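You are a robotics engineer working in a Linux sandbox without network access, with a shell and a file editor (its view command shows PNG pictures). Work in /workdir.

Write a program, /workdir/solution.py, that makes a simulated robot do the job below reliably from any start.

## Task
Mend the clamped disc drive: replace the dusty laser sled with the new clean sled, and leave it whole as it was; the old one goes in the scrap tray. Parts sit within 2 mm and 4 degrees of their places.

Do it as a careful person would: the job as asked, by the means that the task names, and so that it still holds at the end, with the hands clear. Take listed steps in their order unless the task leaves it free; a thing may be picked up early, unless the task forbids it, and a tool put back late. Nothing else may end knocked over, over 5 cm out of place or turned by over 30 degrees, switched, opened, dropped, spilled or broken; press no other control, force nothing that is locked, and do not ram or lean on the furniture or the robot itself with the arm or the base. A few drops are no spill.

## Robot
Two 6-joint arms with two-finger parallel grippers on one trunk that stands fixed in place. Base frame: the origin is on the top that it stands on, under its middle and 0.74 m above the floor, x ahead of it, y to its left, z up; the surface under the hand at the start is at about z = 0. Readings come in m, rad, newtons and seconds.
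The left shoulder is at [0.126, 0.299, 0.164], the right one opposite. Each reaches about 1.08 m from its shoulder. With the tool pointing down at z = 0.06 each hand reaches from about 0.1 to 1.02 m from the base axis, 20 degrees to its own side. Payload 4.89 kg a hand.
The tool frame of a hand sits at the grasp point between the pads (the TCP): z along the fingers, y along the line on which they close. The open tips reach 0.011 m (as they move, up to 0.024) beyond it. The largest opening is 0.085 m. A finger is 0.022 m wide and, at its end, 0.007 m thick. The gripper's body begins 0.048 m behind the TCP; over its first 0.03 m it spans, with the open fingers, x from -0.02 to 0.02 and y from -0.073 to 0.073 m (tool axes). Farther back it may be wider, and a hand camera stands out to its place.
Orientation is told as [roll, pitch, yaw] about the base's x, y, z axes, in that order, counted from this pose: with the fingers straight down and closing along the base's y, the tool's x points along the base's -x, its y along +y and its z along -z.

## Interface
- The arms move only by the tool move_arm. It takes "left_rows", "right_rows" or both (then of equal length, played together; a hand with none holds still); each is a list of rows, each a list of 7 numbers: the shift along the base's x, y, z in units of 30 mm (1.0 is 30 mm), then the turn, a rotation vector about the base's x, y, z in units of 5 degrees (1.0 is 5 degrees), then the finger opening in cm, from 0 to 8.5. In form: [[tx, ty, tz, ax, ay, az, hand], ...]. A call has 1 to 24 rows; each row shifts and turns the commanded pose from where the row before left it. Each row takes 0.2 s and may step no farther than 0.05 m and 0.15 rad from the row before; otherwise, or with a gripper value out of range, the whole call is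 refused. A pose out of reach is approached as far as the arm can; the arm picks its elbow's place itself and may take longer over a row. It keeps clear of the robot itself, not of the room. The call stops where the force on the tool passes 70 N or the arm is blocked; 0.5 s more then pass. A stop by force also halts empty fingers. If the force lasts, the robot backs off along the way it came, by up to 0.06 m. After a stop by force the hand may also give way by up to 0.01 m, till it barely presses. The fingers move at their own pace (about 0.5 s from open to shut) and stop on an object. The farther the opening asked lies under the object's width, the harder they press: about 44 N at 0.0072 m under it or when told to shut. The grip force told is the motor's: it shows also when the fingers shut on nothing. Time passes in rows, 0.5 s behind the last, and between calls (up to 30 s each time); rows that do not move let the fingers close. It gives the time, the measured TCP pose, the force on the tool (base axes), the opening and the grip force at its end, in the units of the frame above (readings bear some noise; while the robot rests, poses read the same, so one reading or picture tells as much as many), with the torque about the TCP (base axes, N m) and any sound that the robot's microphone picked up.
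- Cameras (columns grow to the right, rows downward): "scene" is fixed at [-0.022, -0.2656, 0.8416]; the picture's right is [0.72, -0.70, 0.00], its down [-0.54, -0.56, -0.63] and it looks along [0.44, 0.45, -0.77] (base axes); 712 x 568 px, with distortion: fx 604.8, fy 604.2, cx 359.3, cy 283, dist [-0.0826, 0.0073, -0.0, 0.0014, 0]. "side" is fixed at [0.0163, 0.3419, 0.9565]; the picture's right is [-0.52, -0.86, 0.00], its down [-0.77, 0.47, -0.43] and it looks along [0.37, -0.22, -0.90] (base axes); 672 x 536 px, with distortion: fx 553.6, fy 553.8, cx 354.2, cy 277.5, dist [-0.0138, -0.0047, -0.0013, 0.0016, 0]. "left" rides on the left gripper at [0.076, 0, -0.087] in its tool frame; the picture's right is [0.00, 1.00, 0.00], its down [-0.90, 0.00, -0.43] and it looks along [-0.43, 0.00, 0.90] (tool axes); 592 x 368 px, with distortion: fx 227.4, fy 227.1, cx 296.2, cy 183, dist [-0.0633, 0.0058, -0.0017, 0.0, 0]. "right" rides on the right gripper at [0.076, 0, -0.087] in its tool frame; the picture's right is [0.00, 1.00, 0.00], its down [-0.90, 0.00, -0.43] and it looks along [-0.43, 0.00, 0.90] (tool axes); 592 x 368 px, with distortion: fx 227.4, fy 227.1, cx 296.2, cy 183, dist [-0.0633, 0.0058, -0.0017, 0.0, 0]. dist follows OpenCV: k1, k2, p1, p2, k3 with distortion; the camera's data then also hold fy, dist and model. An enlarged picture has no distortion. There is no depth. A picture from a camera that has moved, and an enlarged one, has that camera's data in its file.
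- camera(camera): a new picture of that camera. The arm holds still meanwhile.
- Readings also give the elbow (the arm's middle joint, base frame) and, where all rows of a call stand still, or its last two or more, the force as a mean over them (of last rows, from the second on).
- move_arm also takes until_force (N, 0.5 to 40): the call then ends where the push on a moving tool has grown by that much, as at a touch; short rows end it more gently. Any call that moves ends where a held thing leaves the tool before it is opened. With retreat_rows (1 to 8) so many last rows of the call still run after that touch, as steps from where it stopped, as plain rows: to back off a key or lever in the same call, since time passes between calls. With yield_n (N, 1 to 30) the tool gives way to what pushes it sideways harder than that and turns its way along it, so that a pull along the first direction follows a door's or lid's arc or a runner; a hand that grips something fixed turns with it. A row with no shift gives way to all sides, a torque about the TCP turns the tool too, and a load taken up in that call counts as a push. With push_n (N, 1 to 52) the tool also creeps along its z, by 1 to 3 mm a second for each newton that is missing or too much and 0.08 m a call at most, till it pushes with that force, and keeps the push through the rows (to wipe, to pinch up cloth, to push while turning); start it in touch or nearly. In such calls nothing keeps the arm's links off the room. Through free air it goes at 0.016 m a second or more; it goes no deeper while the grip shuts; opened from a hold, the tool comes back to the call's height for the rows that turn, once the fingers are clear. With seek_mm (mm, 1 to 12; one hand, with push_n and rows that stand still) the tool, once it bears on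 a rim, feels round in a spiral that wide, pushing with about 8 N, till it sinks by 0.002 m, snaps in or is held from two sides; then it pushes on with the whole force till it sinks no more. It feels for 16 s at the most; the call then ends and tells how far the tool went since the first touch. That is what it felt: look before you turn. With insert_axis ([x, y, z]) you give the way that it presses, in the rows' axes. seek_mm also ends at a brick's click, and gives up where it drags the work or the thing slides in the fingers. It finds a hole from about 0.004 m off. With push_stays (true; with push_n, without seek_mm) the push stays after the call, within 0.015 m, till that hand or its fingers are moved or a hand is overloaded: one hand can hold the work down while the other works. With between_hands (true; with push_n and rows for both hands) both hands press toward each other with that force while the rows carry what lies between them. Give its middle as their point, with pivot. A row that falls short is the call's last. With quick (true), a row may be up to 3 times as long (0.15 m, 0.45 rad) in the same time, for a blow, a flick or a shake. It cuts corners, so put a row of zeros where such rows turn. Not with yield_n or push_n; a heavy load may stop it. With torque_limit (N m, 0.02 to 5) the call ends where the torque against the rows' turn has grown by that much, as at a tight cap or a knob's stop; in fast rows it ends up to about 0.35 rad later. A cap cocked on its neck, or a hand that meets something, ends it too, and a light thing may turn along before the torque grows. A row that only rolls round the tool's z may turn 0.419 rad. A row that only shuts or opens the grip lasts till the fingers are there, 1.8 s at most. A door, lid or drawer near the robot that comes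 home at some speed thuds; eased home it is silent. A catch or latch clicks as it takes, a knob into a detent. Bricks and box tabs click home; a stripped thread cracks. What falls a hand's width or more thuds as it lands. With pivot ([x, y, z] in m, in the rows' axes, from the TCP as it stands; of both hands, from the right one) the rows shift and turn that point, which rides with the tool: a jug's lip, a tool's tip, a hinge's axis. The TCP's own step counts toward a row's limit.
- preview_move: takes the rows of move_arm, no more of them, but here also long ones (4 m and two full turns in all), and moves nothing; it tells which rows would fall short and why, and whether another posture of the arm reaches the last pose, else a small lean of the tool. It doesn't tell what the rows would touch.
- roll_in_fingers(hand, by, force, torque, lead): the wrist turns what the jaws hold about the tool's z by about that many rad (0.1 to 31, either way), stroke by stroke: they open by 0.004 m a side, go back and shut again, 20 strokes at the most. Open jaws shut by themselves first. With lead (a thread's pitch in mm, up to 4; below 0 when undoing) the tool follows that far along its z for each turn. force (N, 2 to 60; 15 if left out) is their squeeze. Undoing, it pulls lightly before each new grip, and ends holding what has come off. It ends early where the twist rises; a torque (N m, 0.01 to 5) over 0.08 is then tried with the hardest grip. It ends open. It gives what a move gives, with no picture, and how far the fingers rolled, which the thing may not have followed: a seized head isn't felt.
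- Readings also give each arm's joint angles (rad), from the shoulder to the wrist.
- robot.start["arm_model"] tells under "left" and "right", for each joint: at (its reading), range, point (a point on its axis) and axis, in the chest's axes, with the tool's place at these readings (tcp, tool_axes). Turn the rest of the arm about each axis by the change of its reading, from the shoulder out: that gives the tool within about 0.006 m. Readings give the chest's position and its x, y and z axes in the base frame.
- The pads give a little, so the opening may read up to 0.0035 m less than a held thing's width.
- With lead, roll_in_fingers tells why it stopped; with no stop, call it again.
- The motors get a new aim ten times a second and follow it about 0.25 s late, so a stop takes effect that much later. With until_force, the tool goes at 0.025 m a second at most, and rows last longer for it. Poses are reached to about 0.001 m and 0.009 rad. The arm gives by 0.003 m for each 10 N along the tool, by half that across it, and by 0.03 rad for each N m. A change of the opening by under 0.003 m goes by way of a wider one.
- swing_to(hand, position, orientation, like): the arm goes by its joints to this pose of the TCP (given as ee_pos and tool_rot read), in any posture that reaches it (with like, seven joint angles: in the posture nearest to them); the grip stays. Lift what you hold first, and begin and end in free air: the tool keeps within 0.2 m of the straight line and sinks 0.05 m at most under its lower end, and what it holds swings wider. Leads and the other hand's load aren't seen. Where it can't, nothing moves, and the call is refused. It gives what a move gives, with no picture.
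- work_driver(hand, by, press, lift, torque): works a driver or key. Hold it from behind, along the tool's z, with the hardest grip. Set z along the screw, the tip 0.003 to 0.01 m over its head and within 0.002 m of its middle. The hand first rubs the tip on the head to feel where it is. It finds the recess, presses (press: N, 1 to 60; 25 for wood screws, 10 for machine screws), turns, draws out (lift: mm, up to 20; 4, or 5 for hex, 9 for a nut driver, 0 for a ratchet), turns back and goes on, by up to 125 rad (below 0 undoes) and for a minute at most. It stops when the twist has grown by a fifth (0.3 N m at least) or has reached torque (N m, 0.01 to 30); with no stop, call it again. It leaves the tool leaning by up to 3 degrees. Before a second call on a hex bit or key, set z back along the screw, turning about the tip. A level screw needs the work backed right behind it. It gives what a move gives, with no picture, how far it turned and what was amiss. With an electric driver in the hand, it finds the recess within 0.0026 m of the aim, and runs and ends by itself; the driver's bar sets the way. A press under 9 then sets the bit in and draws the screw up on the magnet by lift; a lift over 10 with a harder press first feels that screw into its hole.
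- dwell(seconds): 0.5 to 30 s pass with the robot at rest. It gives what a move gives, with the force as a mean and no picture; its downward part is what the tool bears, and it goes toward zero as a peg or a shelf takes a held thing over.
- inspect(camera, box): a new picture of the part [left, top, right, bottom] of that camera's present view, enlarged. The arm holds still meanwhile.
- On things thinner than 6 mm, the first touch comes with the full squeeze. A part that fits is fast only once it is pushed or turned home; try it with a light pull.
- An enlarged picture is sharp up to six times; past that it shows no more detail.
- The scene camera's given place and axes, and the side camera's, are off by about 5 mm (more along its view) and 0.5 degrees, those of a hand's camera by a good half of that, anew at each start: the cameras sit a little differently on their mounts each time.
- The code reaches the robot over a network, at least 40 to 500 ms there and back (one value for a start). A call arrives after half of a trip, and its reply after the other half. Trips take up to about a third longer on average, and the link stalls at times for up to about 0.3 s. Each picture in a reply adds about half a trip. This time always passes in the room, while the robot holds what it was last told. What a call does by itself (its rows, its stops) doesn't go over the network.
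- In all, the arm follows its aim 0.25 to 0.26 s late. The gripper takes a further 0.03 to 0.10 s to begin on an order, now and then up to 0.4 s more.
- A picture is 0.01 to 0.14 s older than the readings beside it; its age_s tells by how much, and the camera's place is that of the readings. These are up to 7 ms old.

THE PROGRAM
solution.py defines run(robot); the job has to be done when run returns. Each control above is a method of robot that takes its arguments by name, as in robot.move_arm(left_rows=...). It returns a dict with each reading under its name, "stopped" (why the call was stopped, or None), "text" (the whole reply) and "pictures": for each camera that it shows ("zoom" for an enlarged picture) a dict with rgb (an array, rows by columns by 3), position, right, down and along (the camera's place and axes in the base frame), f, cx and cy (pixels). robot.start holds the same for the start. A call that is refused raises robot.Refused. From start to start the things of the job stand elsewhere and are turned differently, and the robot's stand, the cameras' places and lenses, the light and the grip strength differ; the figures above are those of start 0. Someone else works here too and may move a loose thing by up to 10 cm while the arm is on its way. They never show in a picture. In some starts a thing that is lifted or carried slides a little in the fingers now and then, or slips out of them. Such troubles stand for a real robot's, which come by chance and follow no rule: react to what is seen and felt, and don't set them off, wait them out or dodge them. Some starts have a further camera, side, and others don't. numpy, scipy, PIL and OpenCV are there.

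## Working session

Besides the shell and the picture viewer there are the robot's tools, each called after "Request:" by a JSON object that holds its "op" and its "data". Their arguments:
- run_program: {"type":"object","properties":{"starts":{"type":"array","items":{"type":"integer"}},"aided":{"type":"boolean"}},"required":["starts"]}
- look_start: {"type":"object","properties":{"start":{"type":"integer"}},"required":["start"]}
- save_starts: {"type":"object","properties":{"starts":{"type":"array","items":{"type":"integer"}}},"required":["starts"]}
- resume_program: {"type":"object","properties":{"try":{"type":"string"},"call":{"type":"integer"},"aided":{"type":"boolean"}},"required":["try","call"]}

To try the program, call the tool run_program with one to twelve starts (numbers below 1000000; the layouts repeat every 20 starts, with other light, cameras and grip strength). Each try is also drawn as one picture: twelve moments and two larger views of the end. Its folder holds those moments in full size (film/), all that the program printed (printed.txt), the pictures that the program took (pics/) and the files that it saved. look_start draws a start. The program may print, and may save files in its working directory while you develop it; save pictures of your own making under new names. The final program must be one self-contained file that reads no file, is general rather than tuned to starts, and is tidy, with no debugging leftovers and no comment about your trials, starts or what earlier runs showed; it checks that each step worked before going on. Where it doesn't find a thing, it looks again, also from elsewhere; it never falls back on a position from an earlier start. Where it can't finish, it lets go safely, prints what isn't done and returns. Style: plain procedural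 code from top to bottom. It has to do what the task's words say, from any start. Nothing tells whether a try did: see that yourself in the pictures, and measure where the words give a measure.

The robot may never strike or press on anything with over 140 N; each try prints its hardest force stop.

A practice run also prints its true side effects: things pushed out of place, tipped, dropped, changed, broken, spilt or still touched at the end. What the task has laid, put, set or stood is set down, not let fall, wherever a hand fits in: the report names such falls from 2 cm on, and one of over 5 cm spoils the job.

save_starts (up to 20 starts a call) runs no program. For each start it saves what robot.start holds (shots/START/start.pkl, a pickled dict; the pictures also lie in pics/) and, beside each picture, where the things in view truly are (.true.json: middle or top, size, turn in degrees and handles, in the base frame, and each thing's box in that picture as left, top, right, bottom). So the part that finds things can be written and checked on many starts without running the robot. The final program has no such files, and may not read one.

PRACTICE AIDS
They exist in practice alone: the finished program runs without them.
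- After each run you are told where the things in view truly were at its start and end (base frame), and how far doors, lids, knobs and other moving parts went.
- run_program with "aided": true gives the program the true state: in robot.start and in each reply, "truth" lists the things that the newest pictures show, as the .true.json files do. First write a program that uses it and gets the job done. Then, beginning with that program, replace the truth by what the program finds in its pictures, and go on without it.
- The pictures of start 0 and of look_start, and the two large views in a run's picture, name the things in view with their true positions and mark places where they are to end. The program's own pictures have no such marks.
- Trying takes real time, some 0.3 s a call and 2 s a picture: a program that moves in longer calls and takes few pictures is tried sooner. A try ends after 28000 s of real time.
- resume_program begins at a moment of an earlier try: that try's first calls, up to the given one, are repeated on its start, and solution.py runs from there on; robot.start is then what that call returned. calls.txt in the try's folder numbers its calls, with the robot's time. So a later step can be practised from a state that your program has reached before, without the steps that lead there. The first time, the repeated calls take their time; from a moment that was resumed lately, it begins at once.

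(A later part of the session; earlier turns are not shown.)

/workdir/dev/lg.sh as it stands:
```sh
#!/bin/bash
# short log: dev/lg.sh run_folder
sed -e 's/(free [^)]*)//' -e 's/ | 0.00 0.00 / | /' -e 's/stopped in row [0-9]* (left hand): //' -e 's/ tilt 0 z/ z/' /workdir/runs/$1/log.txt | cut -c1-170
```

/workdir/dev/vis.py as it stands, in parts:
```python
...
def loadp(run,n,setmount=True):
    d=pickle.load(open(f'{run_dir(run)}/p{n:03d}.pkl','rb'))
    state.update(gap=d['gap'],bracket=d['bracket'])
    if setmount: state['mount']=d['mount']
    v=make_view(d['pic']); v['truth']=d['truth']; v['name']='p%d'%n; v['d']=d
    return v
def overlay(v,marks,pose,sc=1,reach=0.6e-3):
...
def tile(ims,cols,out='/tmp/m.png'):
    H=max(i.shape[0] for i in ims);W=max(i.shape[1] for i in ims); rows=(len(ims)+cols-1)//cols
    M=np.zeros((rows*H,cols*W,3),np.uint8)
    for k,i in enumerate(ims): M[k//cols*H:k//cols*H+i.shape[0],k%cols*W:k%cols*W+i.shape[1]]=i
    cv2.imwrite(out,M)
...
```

Request:
{"op": "run_program", "data": {"starts": [11,13,15,16,17,18,19,28,32,26,41,48], "aided": true}}

```text
start 11: the program ran to its end; ended at 547 s after 361 calls; force stops 0; side effects: none; picture: runs/016_start11/film.png
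truly, at the start (base frame, m): clean sled middle [0.341, -0.119, 0.006], turned -120.0 degrees; taped drive lid middle [0.356, 0.222, 0.043], turned -90.0 degrees; drv scrap top [0.32, 0.395, 0.004], turned -90.0 degrees; leaflet middle [0.608, 0.024, 0.133], turned -87.0 degrees; scrap tray middle [0.32, 0.395, 0.013], turned -90.0 degrees
truly, at the end (base frame, m): clean sled middle [0.319, 0.223, 0.028], turned -90.0 degrees; deck plate middle [0.391, 0.309, 0.021], turned -109.0 degrees; taped drive lid middle [0.419, -0.132, 0.025], turned -90.0 degrees; dusty laser sled middle [0.32, 0.395, 0.007], turned -90.0 degrees; drv scrap top [0.32, 0.395, 0.004], turned -90.0 degrees; fan motor middle [0.44, -0.494, 0.041], turned -90.0 degrees; heater coil middle [0.43, -0.595, 0.031], turned -90.0 degrees; lint filter middle [0.325, -0.56, 0.041], turned -90.0 degrees; intake grille middle [0.325, -0.51, 0.041], turned -90.0 degrees; leaflet middle [0.608, 0.024, 0.133], turned -87.0 degrees; nozzle grille middle [0.315, -0.61, 0.03], turned -90.0 degrees; leaflet middle [0.623, -0.83, 0.133], turned -90.0 degrees
deck plate: it slipped out of the fingers
Stopped: the deck plate is nowhere to be seen. Not done: put back the deck plate; shut the lid.
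1.1/0.2 FAILED
END t 546.9 calls 361 pics 91 cpu 93

start 13: the program ran to its end; ended at 639 s after 419 calls; force stops 0; side effects: none; picture: runs/016_start13/film.png
truly, at the start (base frame, m): clean sled middle [0.305, -0.141, 0.006], turned -85.0 degrees; taped drive lid middle [0.356, 0.222, 0.043], turned -90.0 degrees; drv scrap top [0.32, 0.395, 0.004], turned -90.0 degrees; leaflet middle [0.622, 0.112, 0.133], turned -88.0 degrees; scrap tray middle [0.32, 0.395, 0.013], turned -90.0 degrees
truly, at the end (base frame, m): clean sled middle [0.319, 0.221, 0.028], turned -90.0 degrees; taped drive lid middle [0.356, 0.222, 0.043], turned -90.0 degrees; dusty laser sled middle [0.32, 0.395, 0.007], turned -90.0 degrees; drv scrap top [0.32, 0.395, 0.004], turned -90.0 degrees; scrap tray middle [0.32, 0.395, 0.013], turned -90.0 degrees; fan motor middle [0.44, -0.494, 0.041], turned -90.0 degrees; heater coil middle [0.43, -0.595, 0.031], turned -90.0 degrees; lint filter middle [0.325, -0.56, 0.041], turned -90.0 degrees; intake grille middle [0.325, -0.51, 0.041], turned -90.0 degrees; nozzle grille middle [0.315, -0.61, 0.03], turned -90.0 degrees; leaflet middle [0.623, -0.83, 0.133], turned -90.0 degrees
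clean sled: it doesn't go all the way down
0.7/0.1 1.1/0.1 0.3/0.0 MENDED
END t 638.9 calls 419 pics 89 cpu 25

start 15: the program ran to its end; ended at 476 s after 436 calls; force stops 0; side effects: none; picture: runs/016_start15/film.png
truly, at the start (base frame, m): clean sled middle [0.348, -0.146, 0.006], turned -104.0 degrees; taped drive lid middle [0.356, 0.172, 0.043], turned -90.0 degrees; drv scrap top [0.32, 0.345, 0.004], turned -90.0 degrees; leaflet middle [0.596, 0.074, 0.133], turned -82.0 degrees; scrap tray middle [0.32, 0.345, 0.013], turned -90.0 degrees
truly, at the end (base frame, m): clean sled middle [0.319, 0.175, 0.028], turned -90.0 degrees; deck plate middle [0.335, 0.173, 0.029], turned -90.0 degrees; taped drive lid middle [0.356, 0.172, 0.043], turned -90.0 degrees; dusty laser sled middle [0.32, 0.344, 0.007], turned -90.0 degrees; drv scrap top [0.32, 0.345, 0.004], turned -90.0 degrees; scrap tray middle [0.32, 0.345, 0.013], turned -90.0 degrees; fan motor middle [0.44, -0.544, 0.041], turned -90.0 degrees; heater coil middle [0.43, -0.645, 0.031], turned -90.0 degrees; intake grille middle [0.325, -0.56, 0.041], turned -90.0 degrees; lint filter middle [0.325, -0.61, 0.041], turned -90.0 degrees; nozzle grille middle [0.315, -0.66, 0.03], turned -90.0 degrees; leaflet middle [0.596, 0.074, 0.133], turned -82.0 degrees; leaflet middle [0.624, -0.88, 0.133], turned -90.0 degrees
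lid: it slipped out of the fingers
deck plate: it slipped out of the fingers
1.3/0.2 1.1/0.2 0.2/0.1 MENDED
END t 476.1 calls 436 pics 96 cpu 27

start 16: the program ran to its end; ended at 423 s after 353 calls; force stops 0; side effects: none; picture: runs/016_start16/film.png
truly, at the start (base frame, m): clean sled middle [0.335, -0.031, 0.006], turned -72.0 degrees; taped drive lid middle [0.356, 0.322, 0.043], turned -90.0 degrees; drv scrap top [0.32, 0.495, 0.004], turned -90.0 degrees; leaflet middle [0.614, 0.22, 0.133], turned -90.0 degrees; scrap tray middle [0.32, 0.495, 0.013], turned -90.0 degrees
truly, at the end (base frame, m): clean sled middle [0.319, 0.322, 0.028], turned -90.0 degrees; deck plate middle [0.335, 0.321, 0.029], turned -90.0 degrees; taped drive lid middle [0.356, 0.322, 0.043], turned -90.0 degrees; dusty laser sled middle [0.32, 0.495, 0.007], turned -90.0 degrees; drv scrap top [0.32, 0.495, 0.004], turned -90.0 degrees; scrap tray middle [0.32, 0.495, 0.013], turned -90.0 degrees; heater coil middle [0.43, -0.495, 0.031], turned -90.0 degrees; lint filter middle [0.325, -0.46, 0.041], turned -90.0 degrees; fan motor middle [0.44, -0.394, 0.041], turned -90.0 degrees; nozzle grille middle [0.315, -0.51, 0.03], turned -90.0 degrees; leaflet middle [0.623, -0.73, 0.133], turned -90.0 degrees; intake grille middle [0.325, -0.41, 0.041], turned -90.0 degrees; leaflet middle [0.614, 0.22, 0.133], turned -90.0 degrees
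lid: it slipped out of the fingers
0.4/0.1 0.3/0.1 0.2/0.0 MENDED
END t 422.8 calls 353 pics 84 cpu 22

start 17: the program ran to its end; ended at 635 s after 541 calls; force stops 1, the hardest at 70 N; side effects: none; picture: runs/016_start17/film.png
truly, at the start (base frame, m): clean sled middle [0.352, -0.108, 0.006], turned -97.0 degrees; taped drive lid middle [0.356, 0.222, 0.043], turned -90.0 degrees; drv scrap top [0.32, 0.395, 0.004], turned -90.0 degrees; leaflet middle [0.621, 0.066, 0.133], turned -88.0 degrees; scrap tray middle [0.32, 0.395, 0.013], turned -90.0 degrees
truly, at the end (base frame, m): clean sled middle [0.319, 0.221, 0.028], turned -90.0 degrees; taped drive lid middle [0.356, 0.222, 0.043], turned -90.0 degrees; dusty laser sled middle [0.321, 0.394, 0.007], turned -90.0 degrees; drv scrap top [0.32, 0.394, 0.004], turned -90.0 degrees; scrap tray middle [0.32, 0.394, 0.013], turned -90.0 degrees; fan motor middle [0.44, -0.494, 0.041], turned -90.0 degrees; heater coil middle [0.43, -0.595, 0.031], turned -90.0 degrees; lint filter middle [0.325, -0.56, 0.041], turned -90.0 degrees; intake grille middle [0.325, -0.51, 0.041], turned -90.0 degrees; nozzle grille middle [0.315, -0.61, 0.03], turned -90.0 degrees; leaflet middle [0.623, -0.83, 0.133], turned -90.0 degrees
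clean sled: it is no longer where it was
dusty sled: the arm was stopped: stopped in row 1 (left hand): the force on the tool passed its limit at 70 N (the readings are from after the stop); the commanded pose is now the measured one
clean sled: it doesn't go all the way down
deck plate: it slipped out of the fingers
1.5/0.1 0.5/0.2 0.2/0.1 MENDED
END t 634.8 calls 541 pics 110 cpu 37

start 18: the program ran to its end; ended at 442 s after 331 calls; force stops 0; side effects: none; picture: runs/016_start18/film.png
truly, at the start (base frame, m): clean sled middle [0.3, -0.09, 0.016], turned -90.0 degrees; taped drive lid middle [0.356, 0.222, 0.043], turned -90.0 degrees; drv scrap top [0.32, 0.395, 0.004], turned -90.0 degrees; scrap tray middle [0.32, 0.395, 0.013], turned -90.0 degrees; leaflet middle [0.623, 0.126, 0.133], turned -89.0 degrees
truly, at the end (base frame, m): clean sled middle [0.32, 0.222, 0.028], turned -90.0 degrees; taped drive lid middle [0.356, 0.222, 0.043], turned -90.0 degrees; dusty laser sled middle [0.321, 0.396, 0.007], turned -90.0 degrees; drv scrap top [0.32, 0.395, 0.004], turned -90.0 degrees; scrap tray middle [0.32, 0.395, 0.013], turned -90.0 degrees; fan motor middle [0.44, -0.494, 0.041], turned -90.0 degrees; heater coil middle [0.43, -0.595, 0.031], turned -90.0 degrees; lint filter middle [0.325, -0.56, 0.041], turned -90.0 degrees; intake grille middle [0.325, -0.51, 0.041], turned -90.0 degrees; nozzle grille middle [0.315, -0.61, 0.03], turned -90.0 degrees; leaflet middle [0.624, -0.83, 0.133], turned -90.0 degrees; leaflet middle [0.623, 0.126, 0.133], turned -89.0 degrees
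0.7/0.1 0.7/0.1 0.4/0.1 MENDED
END t 441.4 calls 331 pics 78 cpu 21

start 19: the program ran to its end; ended at 548 s after 397 calls; force stops 0; side effects: none; picture: runs/016_start19/film.png
truly, at the start (base frame, m): clean sled middle [0.347, -0.075, 0.006], turned -80.0 degrees; taped drive lid middle [0.356, 0.272, 0.043], turned -90.0 degrees; drv scrap top [0.32, 0.445, 0.004], turned -90.0 degrees; leaflet middle [0.6, 0.169, 0.133], turned -85.0 degrees; scrap tray middle [0.32, 0.445, 0.013], turned -90.0 degrees
truly, at the end (base frame, m): clean sled middle [0.319, 0.271, 0.028], turned -90.0 degrees; taped drive lid middle [0.356, 0.272, 0.043], turned -90.0 degrees; dusty laser sled middle [0.32, 0.444, 0.007], turned -90.0 degrees; drv scrap top [0.32, 0.445, 0.004], turned -90.0 degrees; scrap tray middle [0.32, 0.445, 0.013], turned -90.0 degrees; heater coil middle [0.43, -0.545, 0.031], turned -90.0 degrees; fan motor middle [0.44, -0.444, 0.041], turned -90.0 degrees; lint filter middle [0.325, -0.51, 0.041], turned -90.0 degrees; nozzle grille middle [0.315, -0.56, 0.03], turned -90.0 degrees; intake grille middle [0.325, -0.46, 0.041], turned -90.0 degrees; leaflet middle [0.624, -0.78, 0.133], turned -90.0 degrees; leaflet middle [0.6, 0.169, 0.133], turned -85.0 degrees
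1.1/0.3 1.0/0.3 0.2/0.0 MENDED
END t 547.9 calls 397 pics 85 cpu 23

start 28: the program ran to its end; ended at 424 s after 383 calls; force stops 0; side effects: none; picture: runs/016_start28/film.png
truly, at the start (base frame, m): clean sled middle [0.25, 0.06, 0.016], turned -90.0 degrees; taped drive lid middle [0.306, 0.372, 0.043], turned -90.0 degrees; drv scrap top [0.303, 0.198, 0.004], turned 67.0 degrees; leaflet middle [0.558, 0.246, 0.133], turned -84.0 degrees; scrap tray middle [0.303, 0.198, 0.013], turned 67.0 degrees; fan motor middle [0.39, -0.344, 0.041], turned -90.0 degrees
truly, at the end (base frame, m): clean sled middle [0.269, 0.372, 0.028], turned -90.0 degrees; taped drive lid middle [0.306, 0.372, 0.043], turned -90.0 degrees; dusty laser sled middle [0.303, 0.197, 0.007], turned -90.0 degrees; drv scrap top [0.304, 0.197, 0.004], turned 67.0 degrees; scrap tray middle [0.304, 0.197, 0.013], turned 67.0 degrees; leaflet middle [0.558, 0.246, 0.133], turned -84.0 degrees; leaflet middle [0.573, -0.68, 0.133], turned -90.0 degrees; heater coil middle [0.38, -0.445, 0.031], turned -90.0 degrees; fan motor middle [0.39, -0.344, 0.041], turned -90.0 degrees; nozzle grille middle [0.265, -0.46, 0.03], turned -90.0 degrees; lint filter middle [0.275, -0.41, 0.041], turned -90.0 degrees; intake grille middle [0.275, -0.36, 0.041], turned -90.0 degrees
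0.2/0.0 0.5/0.3 0.1/0.0 MENDED
END t 423.6 calls 383 pics 80 cpu 21

start 32: the program ran to its end; ended at 514 s after 405 calls; force stops 0; side effects: none; picture: runs/016_start32/film.png
truly, at the start (base frame, m): clean sled middle [0.355, -0.097, 0.006], turned -86.0 degrees; taped drive lid middle [0.356, 0.222, 0.043], turned -90.0 degrees; drv scrap top [0.32, 0.395, 0.004], turned -90.0 degrees; leaflet middle [0.606, 0.103, 0.133], turned -85.0 degrees; scrap tray middle [0.32, 0.395, 0.013], turned -90.0 degrees
truly, at the end (base frame, m): clean sled middle [0.319, 0.221, 0.028], turned -90.0 degrees; taped drive lid middle [0.356, 0.222, 0.043], turned -90.0 degrees; dusty laser sled middle [0.32, 0.394, 0.007], turned -90.0 degrees; drv scrap top [0.321, 0.395, 0.004], turned -90.0 degrees; scrap tray middle [0.321, 0.395, 0.013], turned -90.0 degrees; fan motor middle [0.44, -0.494, 0.041], turned -90.0 degrees; heater coil middle [0.43, -0.595, 0.031], turned -90.0 degrees; lint filter middle [0.325, -0.56, 0.041], turned -90.0 degrees; intake grille middle [0.325, -0.51, 0.041], turned -90.0 degrees; nozzle grille middle [0.315, -0.61, 0.03], turned -90.0 degrees; leaflet middle [0.623, -0.83, 0.133], turned -90.0 degrees
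clean sled: it is no longer where it was
0.8/0.2 0.7/0.1 0.1/0.1 MENDED
END t 513.5 calls 405 pics 91 cpu 28

start 26: the program ran to its end; ended at 419 s after 329 calls; force stops 0; side effects: none; picture: runs/016_start26/film.png
truly, at the start (base frame, m): clean sled middle [0.3, -0.09, 0.016], turned -90.0 degrees; taped drive lid middle [0.356, 0.222, 0.043], turned -90.0 degrees; drv scrap top [0.32, 0.395, 0.004], turned -90.0 degrees; leaflet middle [0.61, 0.103, 0.133], turned -88.0 degrees; scrap tray middle [0.32, 0.395, 0.013], turned -90.0 degrees
truly, at the end (base frame, m): clean sled middle [0.319, 0.222, 0.028], turned -90.0 degrees; taped drive lid middle [0.356, 0.222, 0.043], turned -90.0 degrees; dusty laser sled middle [0.32, 0.395, 0.007], turned -90.0 degrees; drv scrap top [0.32, 0.395, 0.004], turned -90.0 degrees; scrap tray middle [0.32, 0.395, 0.013], turned -90.0 degrees; fan motor middle [0.44, -0.494, 0.041], turned -90.0 degrees; heater coil middle [0.43, -0.595, 0.031], turned -90.0 degrees; lint filter middle [0.325, -0.56, 0.041], turned -90.0 degrees; intake grille middle [0.325, -0.51, 0.041], turned -90.0 degrees; nozzle grille middle [0.315, -0.61, 0.03], turned -90.0 degrees; leaflet middle [0.623, -0.83, 0.133], turned -90.0 degrees
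0.3/0.6 0.9/0.1 0.0/0.0 MENDED
END t 418.7 calls 329 pics 78 cpu 21

start 41: the program ran to its end; ended at 456 s after 376 calls; force stops 0; side effects: none; picture: runs/016_start41/film.png
truly, at the start (base frame, m): clean sled middle [0.301, -0.122, 0.006], turned -91.0 degrees; taped drive lid middle [0.356, 0.222, 0.043], turned -90.0 degrees; drv scrap top [0.32, 0.395, 0.004], turned -90.0 degrees; leaflet middle [0.616, 0.116, 0.133], turned -87.0 degrees; scrap tray middle [0.32, 0.395, 0.013], turned -90.0 degrees
truly, at the end (base frame, m): clean sled middle [0.319, 0.222, 0.028], turned -90.0 degrees; taped drive lid middle [0.356, 0.222, 0.043], turned -90.0 degrees; dusty laser sled middle [0.32, 0.395, 0.007], turned -90.0 degrees; drv scrap top [0.32, 0.395, 0.004], turned -90.0 degrees; scrap tray middle [0.32, 0.395, 0.013], turned -90.0 degrees; fan motor middle [0.44, -0.494, 0.041], turned -90.0 degrees; heater coil middle [0.43, -0.595, 0.031], turned -90.0 degrees; lint filter middle [0.325, -0.56, 0.041], turned -90.0 degrees; intake grille middle [0.325, -0.51, 0.041], turned -90.0 degrees; nozzle grille middle [0.315, -0.61, 0.03], turned -90.0 degrees; leaflet middle [0.624, -0.83, 0.133], turned -90.0 degrees
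1.0/0.3 1.0/0.2 0.4/0.0 MENDED
END t 455.9 calls 376 pics 85 cpu 25

start 48: the program ran to its end; ended at 461 s after 442 calls; force stops 0; side effects: none; picture: runs/016_start48/film.png
truly, at the start (base frame, m): clean sled middle [0.25, 0.06, 0.016], turned -90.0 degrees; taped drive lid middle [0.306, 0.372, 0.043], turned -90.0 degrees; drv scrap top [0.303, 0.198, 0.004], turned 67.0 degrees; leaflet middle [0.558, 0.246, 0.133], turned -84.0 degrees; scrap tray middle [0.303, 0.198, 0.013], turned 67.0 degrees
truly, at the end (base frame, m): clean sled middle [0.269, 0.372, 0.028], turned -90.0 degrees; taped drive lid middle [0.306, 0.372, 0.043], turned -90.0 degrees; dusty laser sled middle [0.303, 0.198, 0.007], turned -90.0 degrees; drv scrap top [0.303, 0.198, 0.004], turned 67.0 degrees; scrap tray middle [0.303, 0.198, 0.013], turned 67.0 degrees; leaflet middle [0.558, 0.246, 0.133], turned -84.0 degrees; leaflet middle [0.573, -0.68, 0.133], turned -90.0 degrees; heater coil middle [0.38, -0.445, 0.031], turned -90.0 degrees; fan motor middle [0.39, -0.344, 0.041], turned -90.0 degrees; nozzle grille middle [0.265, -0.46, 0.03], turned -90.0 degrees; lint filter middle [0.275, -0.41, 0.041], turned -90.0 degrees; intake grille middle [0.275, -0.36, 0.041], turned -90.0 degrees
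0.4/0.0 0.6/0.3 0.4/0.1 MENDED
END t 461.1 calls 442 pics 84 cpu 22
```

```bash
cd /workdir; echo 11; dev/lg.sh 016_start11 | tail -n 32 | cut -c1-150; echo 15; dev/lg.sh 016_start15 | tail -n 42 | head -n 28
```

```text
11
  picked p65 gap 0.042 q 0.99
  in hand p66 change -0.77 -0.50 0.38 | -0.73 -0.58 -0.06 q 1.00 1.00 0.31 0.07   TRUE [0.318, 0.221] yaw 0.0 tilt 1 z [0.051, 0.058]
  in hand p67 change 0.02 0.00 -0.02 | -0.01 0.01 -0.02 q 1.00 1.00 0.19 0.26   TRUE [0.319, 0.223] yaw 0.0 z [0.035, 0.042]
    #286 [0.3202, 0.2227, 0.0482] F [0.0, -0.1, 1.1] gap 0.042 [] TOUCH
  set down True miss -0.08 0.78 0.46 | 0.06 0.23 0.27
  measure clean sled p69 319.15 222.69 29.54 | 0.06  q 1.00 1.00 J0.97 J0.97   TRUE [0.319, 0.223] yaw 0.0 z [0.025, 0.031]
The clean sled sits 1.1 mm and 0.2 degrees from its place.
  measure deck plate p71 464.15 384.60 17.86 | -0.31  q 1.00 1.00 J0.94 J0.93   TRUE [0.464, 0.385] yaw 0.0 z [0.011, 0.019]
PLAN deck plate t 380.7 #300 pv 2 grip 0.00 0.00 15.20 | 0.00 64 to 335.28 221.62 32.11 | 0.00 0.00 -0.18
  picked p72 gap 0.0522 q 0.91
    #319 [0.388, 0.2905, 0.0732] F [0.3, 0.8, -0.5] gap 0.042 [] the held thing left the tool; the commanded pose is now the measu
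deck plate: it slipped out of the fingers
  measure deck plate p73 FAILED  q    TRUE [0.391, 0.309] yaw -19.0 tilt 45 z [0.0, 0.043]
  sight deck plate p74 None q 
  sight deck plate p75 None q 
  sight deck plate p76 None q 
  sight deck plate p77 None q 
  sight deck plate p78 None q 
  sight deck plate p79 None q 
  sight deck plate p80 None q 
  sight deck plate p81 None q 
  sight deck plate p82 None q 
  sight deck plate p83 None q 
  sight deck plate p84 None q 
  sight deck plate p85 None q 
  sight deck plate p86 None q 
  sight deck plate p87 None q 
  sight deck plate p88 None q 
  sight deck plate p89 None q 
  sight deck plate p90 None q 
  sight deck plate p91 None q 
Stopped: the deck plate is nowhere to be seen. Not done: put back the deck plate; shut the lid.
15
  measure dusty sled p66 320.03 345.27 8.99 | 0.26  q 1.00 1.00 J1.00 J1.00   TRUE [0.32, 0.344] yaw 0.0 z [0.004, 0.01]
  measure scrap tray p68 319.61 345.76 23.87 | -0.09  q 1.00 1.00 1.00 J1.00 J1.00   TRUE [0.32, 0.345] yaw 0.0 z [0.0, 0.025]
  measure clean sled p70 299.89 -138.51 17.30 | -0.03  q 1.00 1.00 J0.99 J0.99   TRUE [0.3, -0.139] yaw 0.0 z [0.013, 0.019]
PLAN clean sled t 291.8 #267 pv 2 grip 0.00 0.00 18.10 | 0.00 54 to 319.05 172.79 30.00 | 0.00 0.00 -0.07
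  picked p71 gap 0.042 q 0.99
  in hand p72 change -0.89 0.74 0.74 | 2.14 -0.08 -0.01 q 1.00 1.00 0.14 0.11   TRUE [0.319, 0.173] yaw 0.0 tilt 2 z [0.05, 0.058]
  in hand p73 change 0.03 -0.01 -0.04 | -0.03 0.03 -0.00 q 0.99 0.99 0.25 0.29   TRUE [0.32, 0.172] yaw 0.0 tilt 1 z [0.034, 0.041]
    #303 [0.3197, 0.1731, 0.0484] F [-0.4, 0.0, 0.6] gap 0.042 [] TOUCH
  set down True miss -0.17 0.40 0.97 | -0.01 -0.16 -0.05
  measure clean sled p75 319.20 173.74 29.18 | -0.28  q 0.95 1.00 J1.00 J1.00   TRUE [0.319, 0.173] yaw 0.0 z [0.025, 0.031]
The clean sled sits 1.3 mm and 0.2 degrees from its place.
  measure deck plate p77 465.20 335.82 18.37 | -0.01  q 1.00 0.99 J1.00 J1.00   TRUE [0.465, 0.335] yaw 0.0 z [0.011, 0.019]
PLAN deck plate t 345.1 #317 pv 2 grip 0.00 0.00 15.20 | 0.00 64 to 335.05 172.77 32.10 | 0.00 0.00 -0.07
  picked p78 gap 0.0522 q 0.92
    #334 [0.3357, 0.1723, 0.0725] F [0.3, -0.1, -0.1] gap 0.0463 [] the held thing left the tool; the commanded pose is now the meas
deck plate: it slipped out of the fingers
  measure deck plate p80 333.68 176.22 33.76 | -0.46 -3.41 5.92  q 1.00 1.00 J1.00   TRUE [0.334, 0.175] yaw 6.0 tilt 3 z [0.025, 0.037]
PLAN deck plate t 374.3 #343 pv 2 grip 0.00 0.00 15.20 | 0.00 59 to 335.05 172.77 32.10 | 0.00 0.00 -0.07
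  picked p81 gap 0.052 q 1.00
  in hand p82 change -0.06 0.77 0.43 | 1.74 1.20 -0.27 q 1.00 1.00 0.42 0.36   TRUE [0.334, 0.173] yaw 0.0 tilt 3 z [0.05, 0.062]
  in hand p83 change 0.01 -0.02 -0.01 | 0.00 -0.01 -0.00 q 1.00 1.00 1.00 0.33   TRUE [0.335, 0.172] yaw 0.0 z [0.035, 0.044]
    #373 [0.3341, 0.1735, 0.047] F [0.5, -0.4, 0.8] gap 0.052 [] TOUCH
  set down True miss -0.68 1.03 0.11 | 0.03 -0.02 -0.19
  measure deck plate p85 334.75 173.80 32.00 | -0.22  q 1.00 1.00 J1.00 J1.00   TRUE [0.335, 0.173] yaw 0.0 z [0.025, 0.033]
The deck plate sits 1.1 mm and 0.2 degrees from its place.
  measure lid p87 420.84 -178.59 16.75 | -0.39  q 0.98 0.98 J0.78 J0.78   TRUE [0.421, -0.18] yaw 0.0 z [0.013, 0.036]
PLAN lid t 419.5 #387 pv 2 grip 3.50 0.00 27.36 | 90.00 22 to 355.55 172.75 35.20 | 0.00 0.00 -0.07
  picked p88 gap 0.0027 q 0.84
```

```bash
cd /workdir; echo 17; dev/lg.sh 016_start17 | sed -n '/PLAN dusty/,/The clean sled/p' ; echo 13;  dev/lg.sh 016_start13 | sed -n '/PLAN clean/,/The clean sled/p' | head -30
```

```text
17
PLAN dusty sled t 240.3 #205 pv 2 grip 0.00 0.00 18.10 | 0.00 54 to 320.18 393.78 8.43 | 0.00 0.00 0.12
    #223 [0.3195, 0.2221, 0.0474] F [-0.8, 0.1, 0.1] gap 0.0453 [] the force on the tool passed its limit at 70 N (the readings are 
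dusty sled: the arm was stopped: the force on the tool passed its limit at 70 N (the readings are from after the stop); the commanded pose is now the measured one
  measure dusty sled p62 319.77 221.27 29.02 | 0.11  q 1.00 0.99 1.00 J0.96 J0.95   TRUE [0.319, 0.222] yaw 0.0 z [0.025, 0.031]
  measure scrap tray p64 320.12 393.90 23.68 | 0.07  q 1.00 1.00 1.00 J1.00 J1.00   TRUE [0.32, 0.395] yaw 0.0 z [0.0, 0.025]
PLAN dusty sled t 277.6 #237 pv 2 grip 3.00 0.00 18.10 | 0.00 54 to 320.12 393.90 8.48 | 0.00 0.00 0.11
  picked p65 gap 0.0421 q 1.00
  in hand p66 change -0.72 -0.40 0.43 | -1.02 -0.20 0.13 q 1.00 1.00 0.11 0.07   TRUE [0.319, 0.396] yaw 0.0 tilt 1 z [0.048, 0.055]
  in hand p67 change 0.05 -0.02 -0.06 | -0.01 -0.02 -0.02 q 1.00 1.00 0.14 0.20   TRUE [0.319, 0.393] yaw 0.0 z [0.015, 0.021]
    #267 [0.3248, 0.3942, 0.0268] F [0.4, -0.1, 0.3] gap 0.0421 [] TOUCH
  set down True miss 0.96 0.20 0.60 | 0.01 -0.05 -0.17
  measure dusty sled p69 321.40 393.48 8.55 | -0.19  q 1.00 1.00 J1.00 J1.00   TRUE [0.321, 0.394] yaw 0.0 z [0.004, 0.01]
  measure scrap tray p71 320.59 393.32 23.36 | -179.94  q 1.00 1.00 1.00 J1.00 J1.00   TRUE [0.32, 0.394] yaw 0.0 z [0.0, 0.025]
  measure clean sled p73 299.64 -91.82 16.79 | 0.32  q 1.00 1.00 J1.00 J1.00   TRUE [0.299, -0.091] yaw 0.0 z [0.013, 0.019]
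PLAN clean sled t 335.6 #285 pv 2 grip 0.00 0.00 18.10 | 0.00 54 to 319.20 221.03 29.36 | 0.00 0.00 0.09
  picked p74 gap 0.0423 q 0.99
  in hand p75 change -0.68 -0.39 0.76 | -1.41 -0.32 -0.18 q 1.00 1.00 0.16 0.10   TRUE [0.32, 0.219] yaw 0.0 tilt 1 z [0.051, 0.058]
  in hand p76 change 0.05 -0.02 -0.05 | 0.05 -0.14 0.02 q 1.00 1.00 0.32 0.20   TRUE [0.318, 0.224] yaw 0.0 z [0.034, 0.041]
    #320 [0.3198, 0.2208, 0.0484] F [-0.4, -0.3, 3.2] gap 0.0423 [] TOUCH
  in hand p77 change -0.00 0.00 -0.02 | -0.04 0.01 0.04 q 1.00 1.00 0.15 0.20   TRUE [0.319, 0.221] yaw 0.0 tilt 1 z [0.05, 0.056]
  in hand p78 change 0.01 0.00 -0.00 | 0.02 -0.04 -0.02 q 0.99 0.99 0.30 0.32   TRUE [0.32, 0.222] yaw 0.0 z [0.035, 0.042]
    #336 [0.3199, 0.2207, 0.0482] F [-2.2, 0.6, 3.7] gap 0.0423 [] 
    #337 [0.32, 0.2207, 0.0483] F [-0.7, 0.8, 1.1] gap 0.0423 [] TOUCH
  in hand p79 change -0.02 -0.00 0.00 | -0.04 0.04 0.03 q 1.00 1.00 0.15 0.30   TRUE [0.319, 0.221] yaw 0.0 tilt 1 z [0.049, 0.056]
  in hand p80 change 0.00 -0.00 0.01 | -0.02 -0.02 -0.00 q 0.99 0.99 0.31 0.42   TRUE [0.319, 0.221] yaw 0.0 z [0.036, 0.042]
    #357 [0.32, 0.2214, 0.0483] F [-0.3, 0.4, 0.1] gap 0.0423 [] TOUCH
  set down False miss 0.10 0.37 1.54 | -0.07 -0.24 0.20
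clean sled: it doesn't go all the way down
  in hand p81 change -0.01 0.00 0.00 | 0.05 -0.11 0.02 q 1.00 1.00 0.29 0.05   TRUE [0.299, -0.09] yaw 0.0 tilt 1 z [0.05, 0.056]
  in hand p82 change 0.01 0.00 -0.01 | 0.02 0.06 0.01 q 1.00 1.00 0.31 0.00   TRUE [0.3, -0.092] yaw 0.0 tilt 1 z [0.021, 0.028]
    #367 [0.3013, -0.0921, 0.0349] F [0.1, 0.2, 0.9] gap 0.0423 [] TOUCH
  set down True miss 0.85 -0.24 0.72 | 0.11 0.06 -0.01
  measure clean sled p84 300.68 -92.67 16.97 | 0.50  q 1.00 1.00 J0.98 J0.96   TRUE [0.301, -0.092] yaw 0.0 z [0.013, 0.019]
PLAN clean sled t 441.5 #377 pv 2 grip 0.00 0.00 18.10 | 0.00 54 to 319.20 221.03 29.36 | 0.00 0.00 0.09
  picked p85 gap 0.0419 q 1.00
  in hand p86 change -0.54 -0.41 -2.77 | -0.26 -0.17 0.12 q 1.00 1.00 1.00 0.34   TRUE [0.32, 0.22] yaw 0.0 z [0.043, 0.049]
  in hand p87 change 0.03 -0.01 -0.06 | 0.03 0.01 0.02 q 1.00 1.00 0.34 0.23   TRUE [0.319, 0.222] yaw 0.0 z [0.034, 0.041]
    #409 [0.3192, 0.2206, 0.0505] F [0.2, -0.6, 0.2] gap 0.0419 [] TOUCH
  set down True miss -0.60 -0.86 0.22 | -0.23 0.07 0.05
  measure clean sled p89 318.59 219.71 29.66 | 0.21  q 1.00 1.00 J0.77 J0.77   TRUE [0.319, 0.221] yaw 0.0 z [0.025, 0.031]
The clean sled sits 1.5 mm and 0.1 degrees from its place.
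13
PLAN clean sled t 314.3 #207 pv 2 grip 0.00 0.00 18.10 | 0.00 54 to 319.45 222.02 29.88 | 0.00 0.00 0.22
  picked p56 gap 0.0419 q 1.00
  in hand p57 change -0.32 0.66 0.64 | 2.51 -0.53 0.51 q 1.00 1.00 0.11 0.15   TRUE [0.32, 0.222] yaw 1.0 tilt 3 z [0.048, 0.056]
  in hand p58 change 0.04 -0.03 -0.08 | -0.02 0.09 -0.02 q 1.00 1.00 0.11 0.23   TRUE [0.319, 0.221] yaw 0.0 z [0.035, 0.041]
    #242 [0.3199, 0.2221, 0.0487] F [0.8, -0.8, 1.2] gap 0.0419 [] TOUCH
  in hand p59 change 0.01 0.00 -0.02 | -0.01 -0.02 -0.03 q 1.00 1.00 0.25 0.23   TRUE [0.319, 0.222] yaw 0.0 z [0.048, 0.055]
  in hand p60 change 0.00 -0.00 0.01 | 0.03 -0.02 -0.01 q 0.99 0.99 0.16 0.57   TRUE [0.318, 0.221] yaw 0.0 z [0.036, 0.043]
    #258 [0.3192, 0.222, 0.0487] F [-0.1, -0.7, 2.0] gap 0.0419 [] TOUCH
  in hand p61 change 0.00 0.00 -0.01 | -0.02 0.01 -0.02 q 1.00 1.00 0.07 0.10   TRUE [0.319, 0.222] yaw 0.0 z [0.049, 0.055]
  in hand p62 change -0.00 0.00 0.01 | 0.07 0.01 0.01 q 0.99 0.99 0.15 0.54   TRUE [0.319, 0.222] yaw 0.0 z [0.036, 0.042]
    #268 [0.3202, 0.2221, 0.0489] F [0.0, 0.0, -0.2] gap 0.0419 [] TOUCH
  set down False miss 0.29 0.01 1.46 | 0.27 0.19 -0.04
clean sled: it doesn't go all the way down
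  in hand p63 change -0.04 0.00 0.04 | -0.11 -0.06 -0.05 q 1.00 1.00 0.24 0.08   TRUE [0.306, -0.14] yaw 5.0 z [0.048, 0.055]
  in hand p64 change 0.02 0.00 -0.02 | -0.00 0.02 -0.00 q 1.00 1.00 0.16 0.18   TRUE [0.304, -0.141] yaw 5.0 z [0.013, 0.02]
    #287 [0.3056, -0.1403, 0.0262] F [-0.8, -0.3, 0.6] gap 0.0419 [] TOUCH
  set down True miss 0.21 -0.21 0.61 | 0.16 0.05 -0.10
  measure clean sled p66 306.30 -140.38 6.99 | 4.85  q 1.00 1.00 J0.67 J0.68   TRUE [0.305, -0.141] yaw 5.0 z [0.003, 0.009]
PLAN clean sled t 449.6 #297 pv 2 grip 0.00 0.00 18.10 | 0.00 54 to 319.45 222.02 29.88 | 0.00 0.00 0.22
  picked p67 gap 0.0419 q 1.00
  in hand p68 change -0.34 0.67 0.43 | -0.13 -0.30 0.58 q 1.00 1.00 0.11 0.23   TRUE [0.317, 0.222] yaw 0.0 z [0.048, 0.055]
  in hand p69 change 0.05 -0.02 -0.09 | 0.02 0.08 -0.02 q 0.99 0.99 0.29 0.23   TRUE [0.318, 0.22] yaw 0.0 z [0.035, 0.042]
    #318 [0.32, 0.2211, 0.0479] F [0.1, -0.2, 0.7] gap 0.0419 [] TOUCH
  set down True miss 0.08 -0.21 0.27 | 0.06 0.35 0.11
  measure clean sled p71 319.44 221.34 30.18 | 0.31  q 1.00 1.00 J0.78 J0.77   TRUE [0.319, 0.221] yaw 0.0 z [0.025, 0.031]
The clean sled sits 0.7 mm and 0.1 degrees from its place.
```

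```bash
cd /workdir; cat > dev/show.py <<'EOF'
import sys
exec(open('/workdir/dev/vis.py').read())
run='/workdir/runs/'+sys.argv[1]
ims=[overlay(loadp(run,int(n)),None,None) for n in sys.argv[2:]]
tile(ims,2)
EOF
python3 dev/show.py 016_start11 73 74 75 76; cp /tmp/m.png /tmp/m1.png; python3 dev/show.py 016_start15 74 79 84 85
```

```text
(no output)
```

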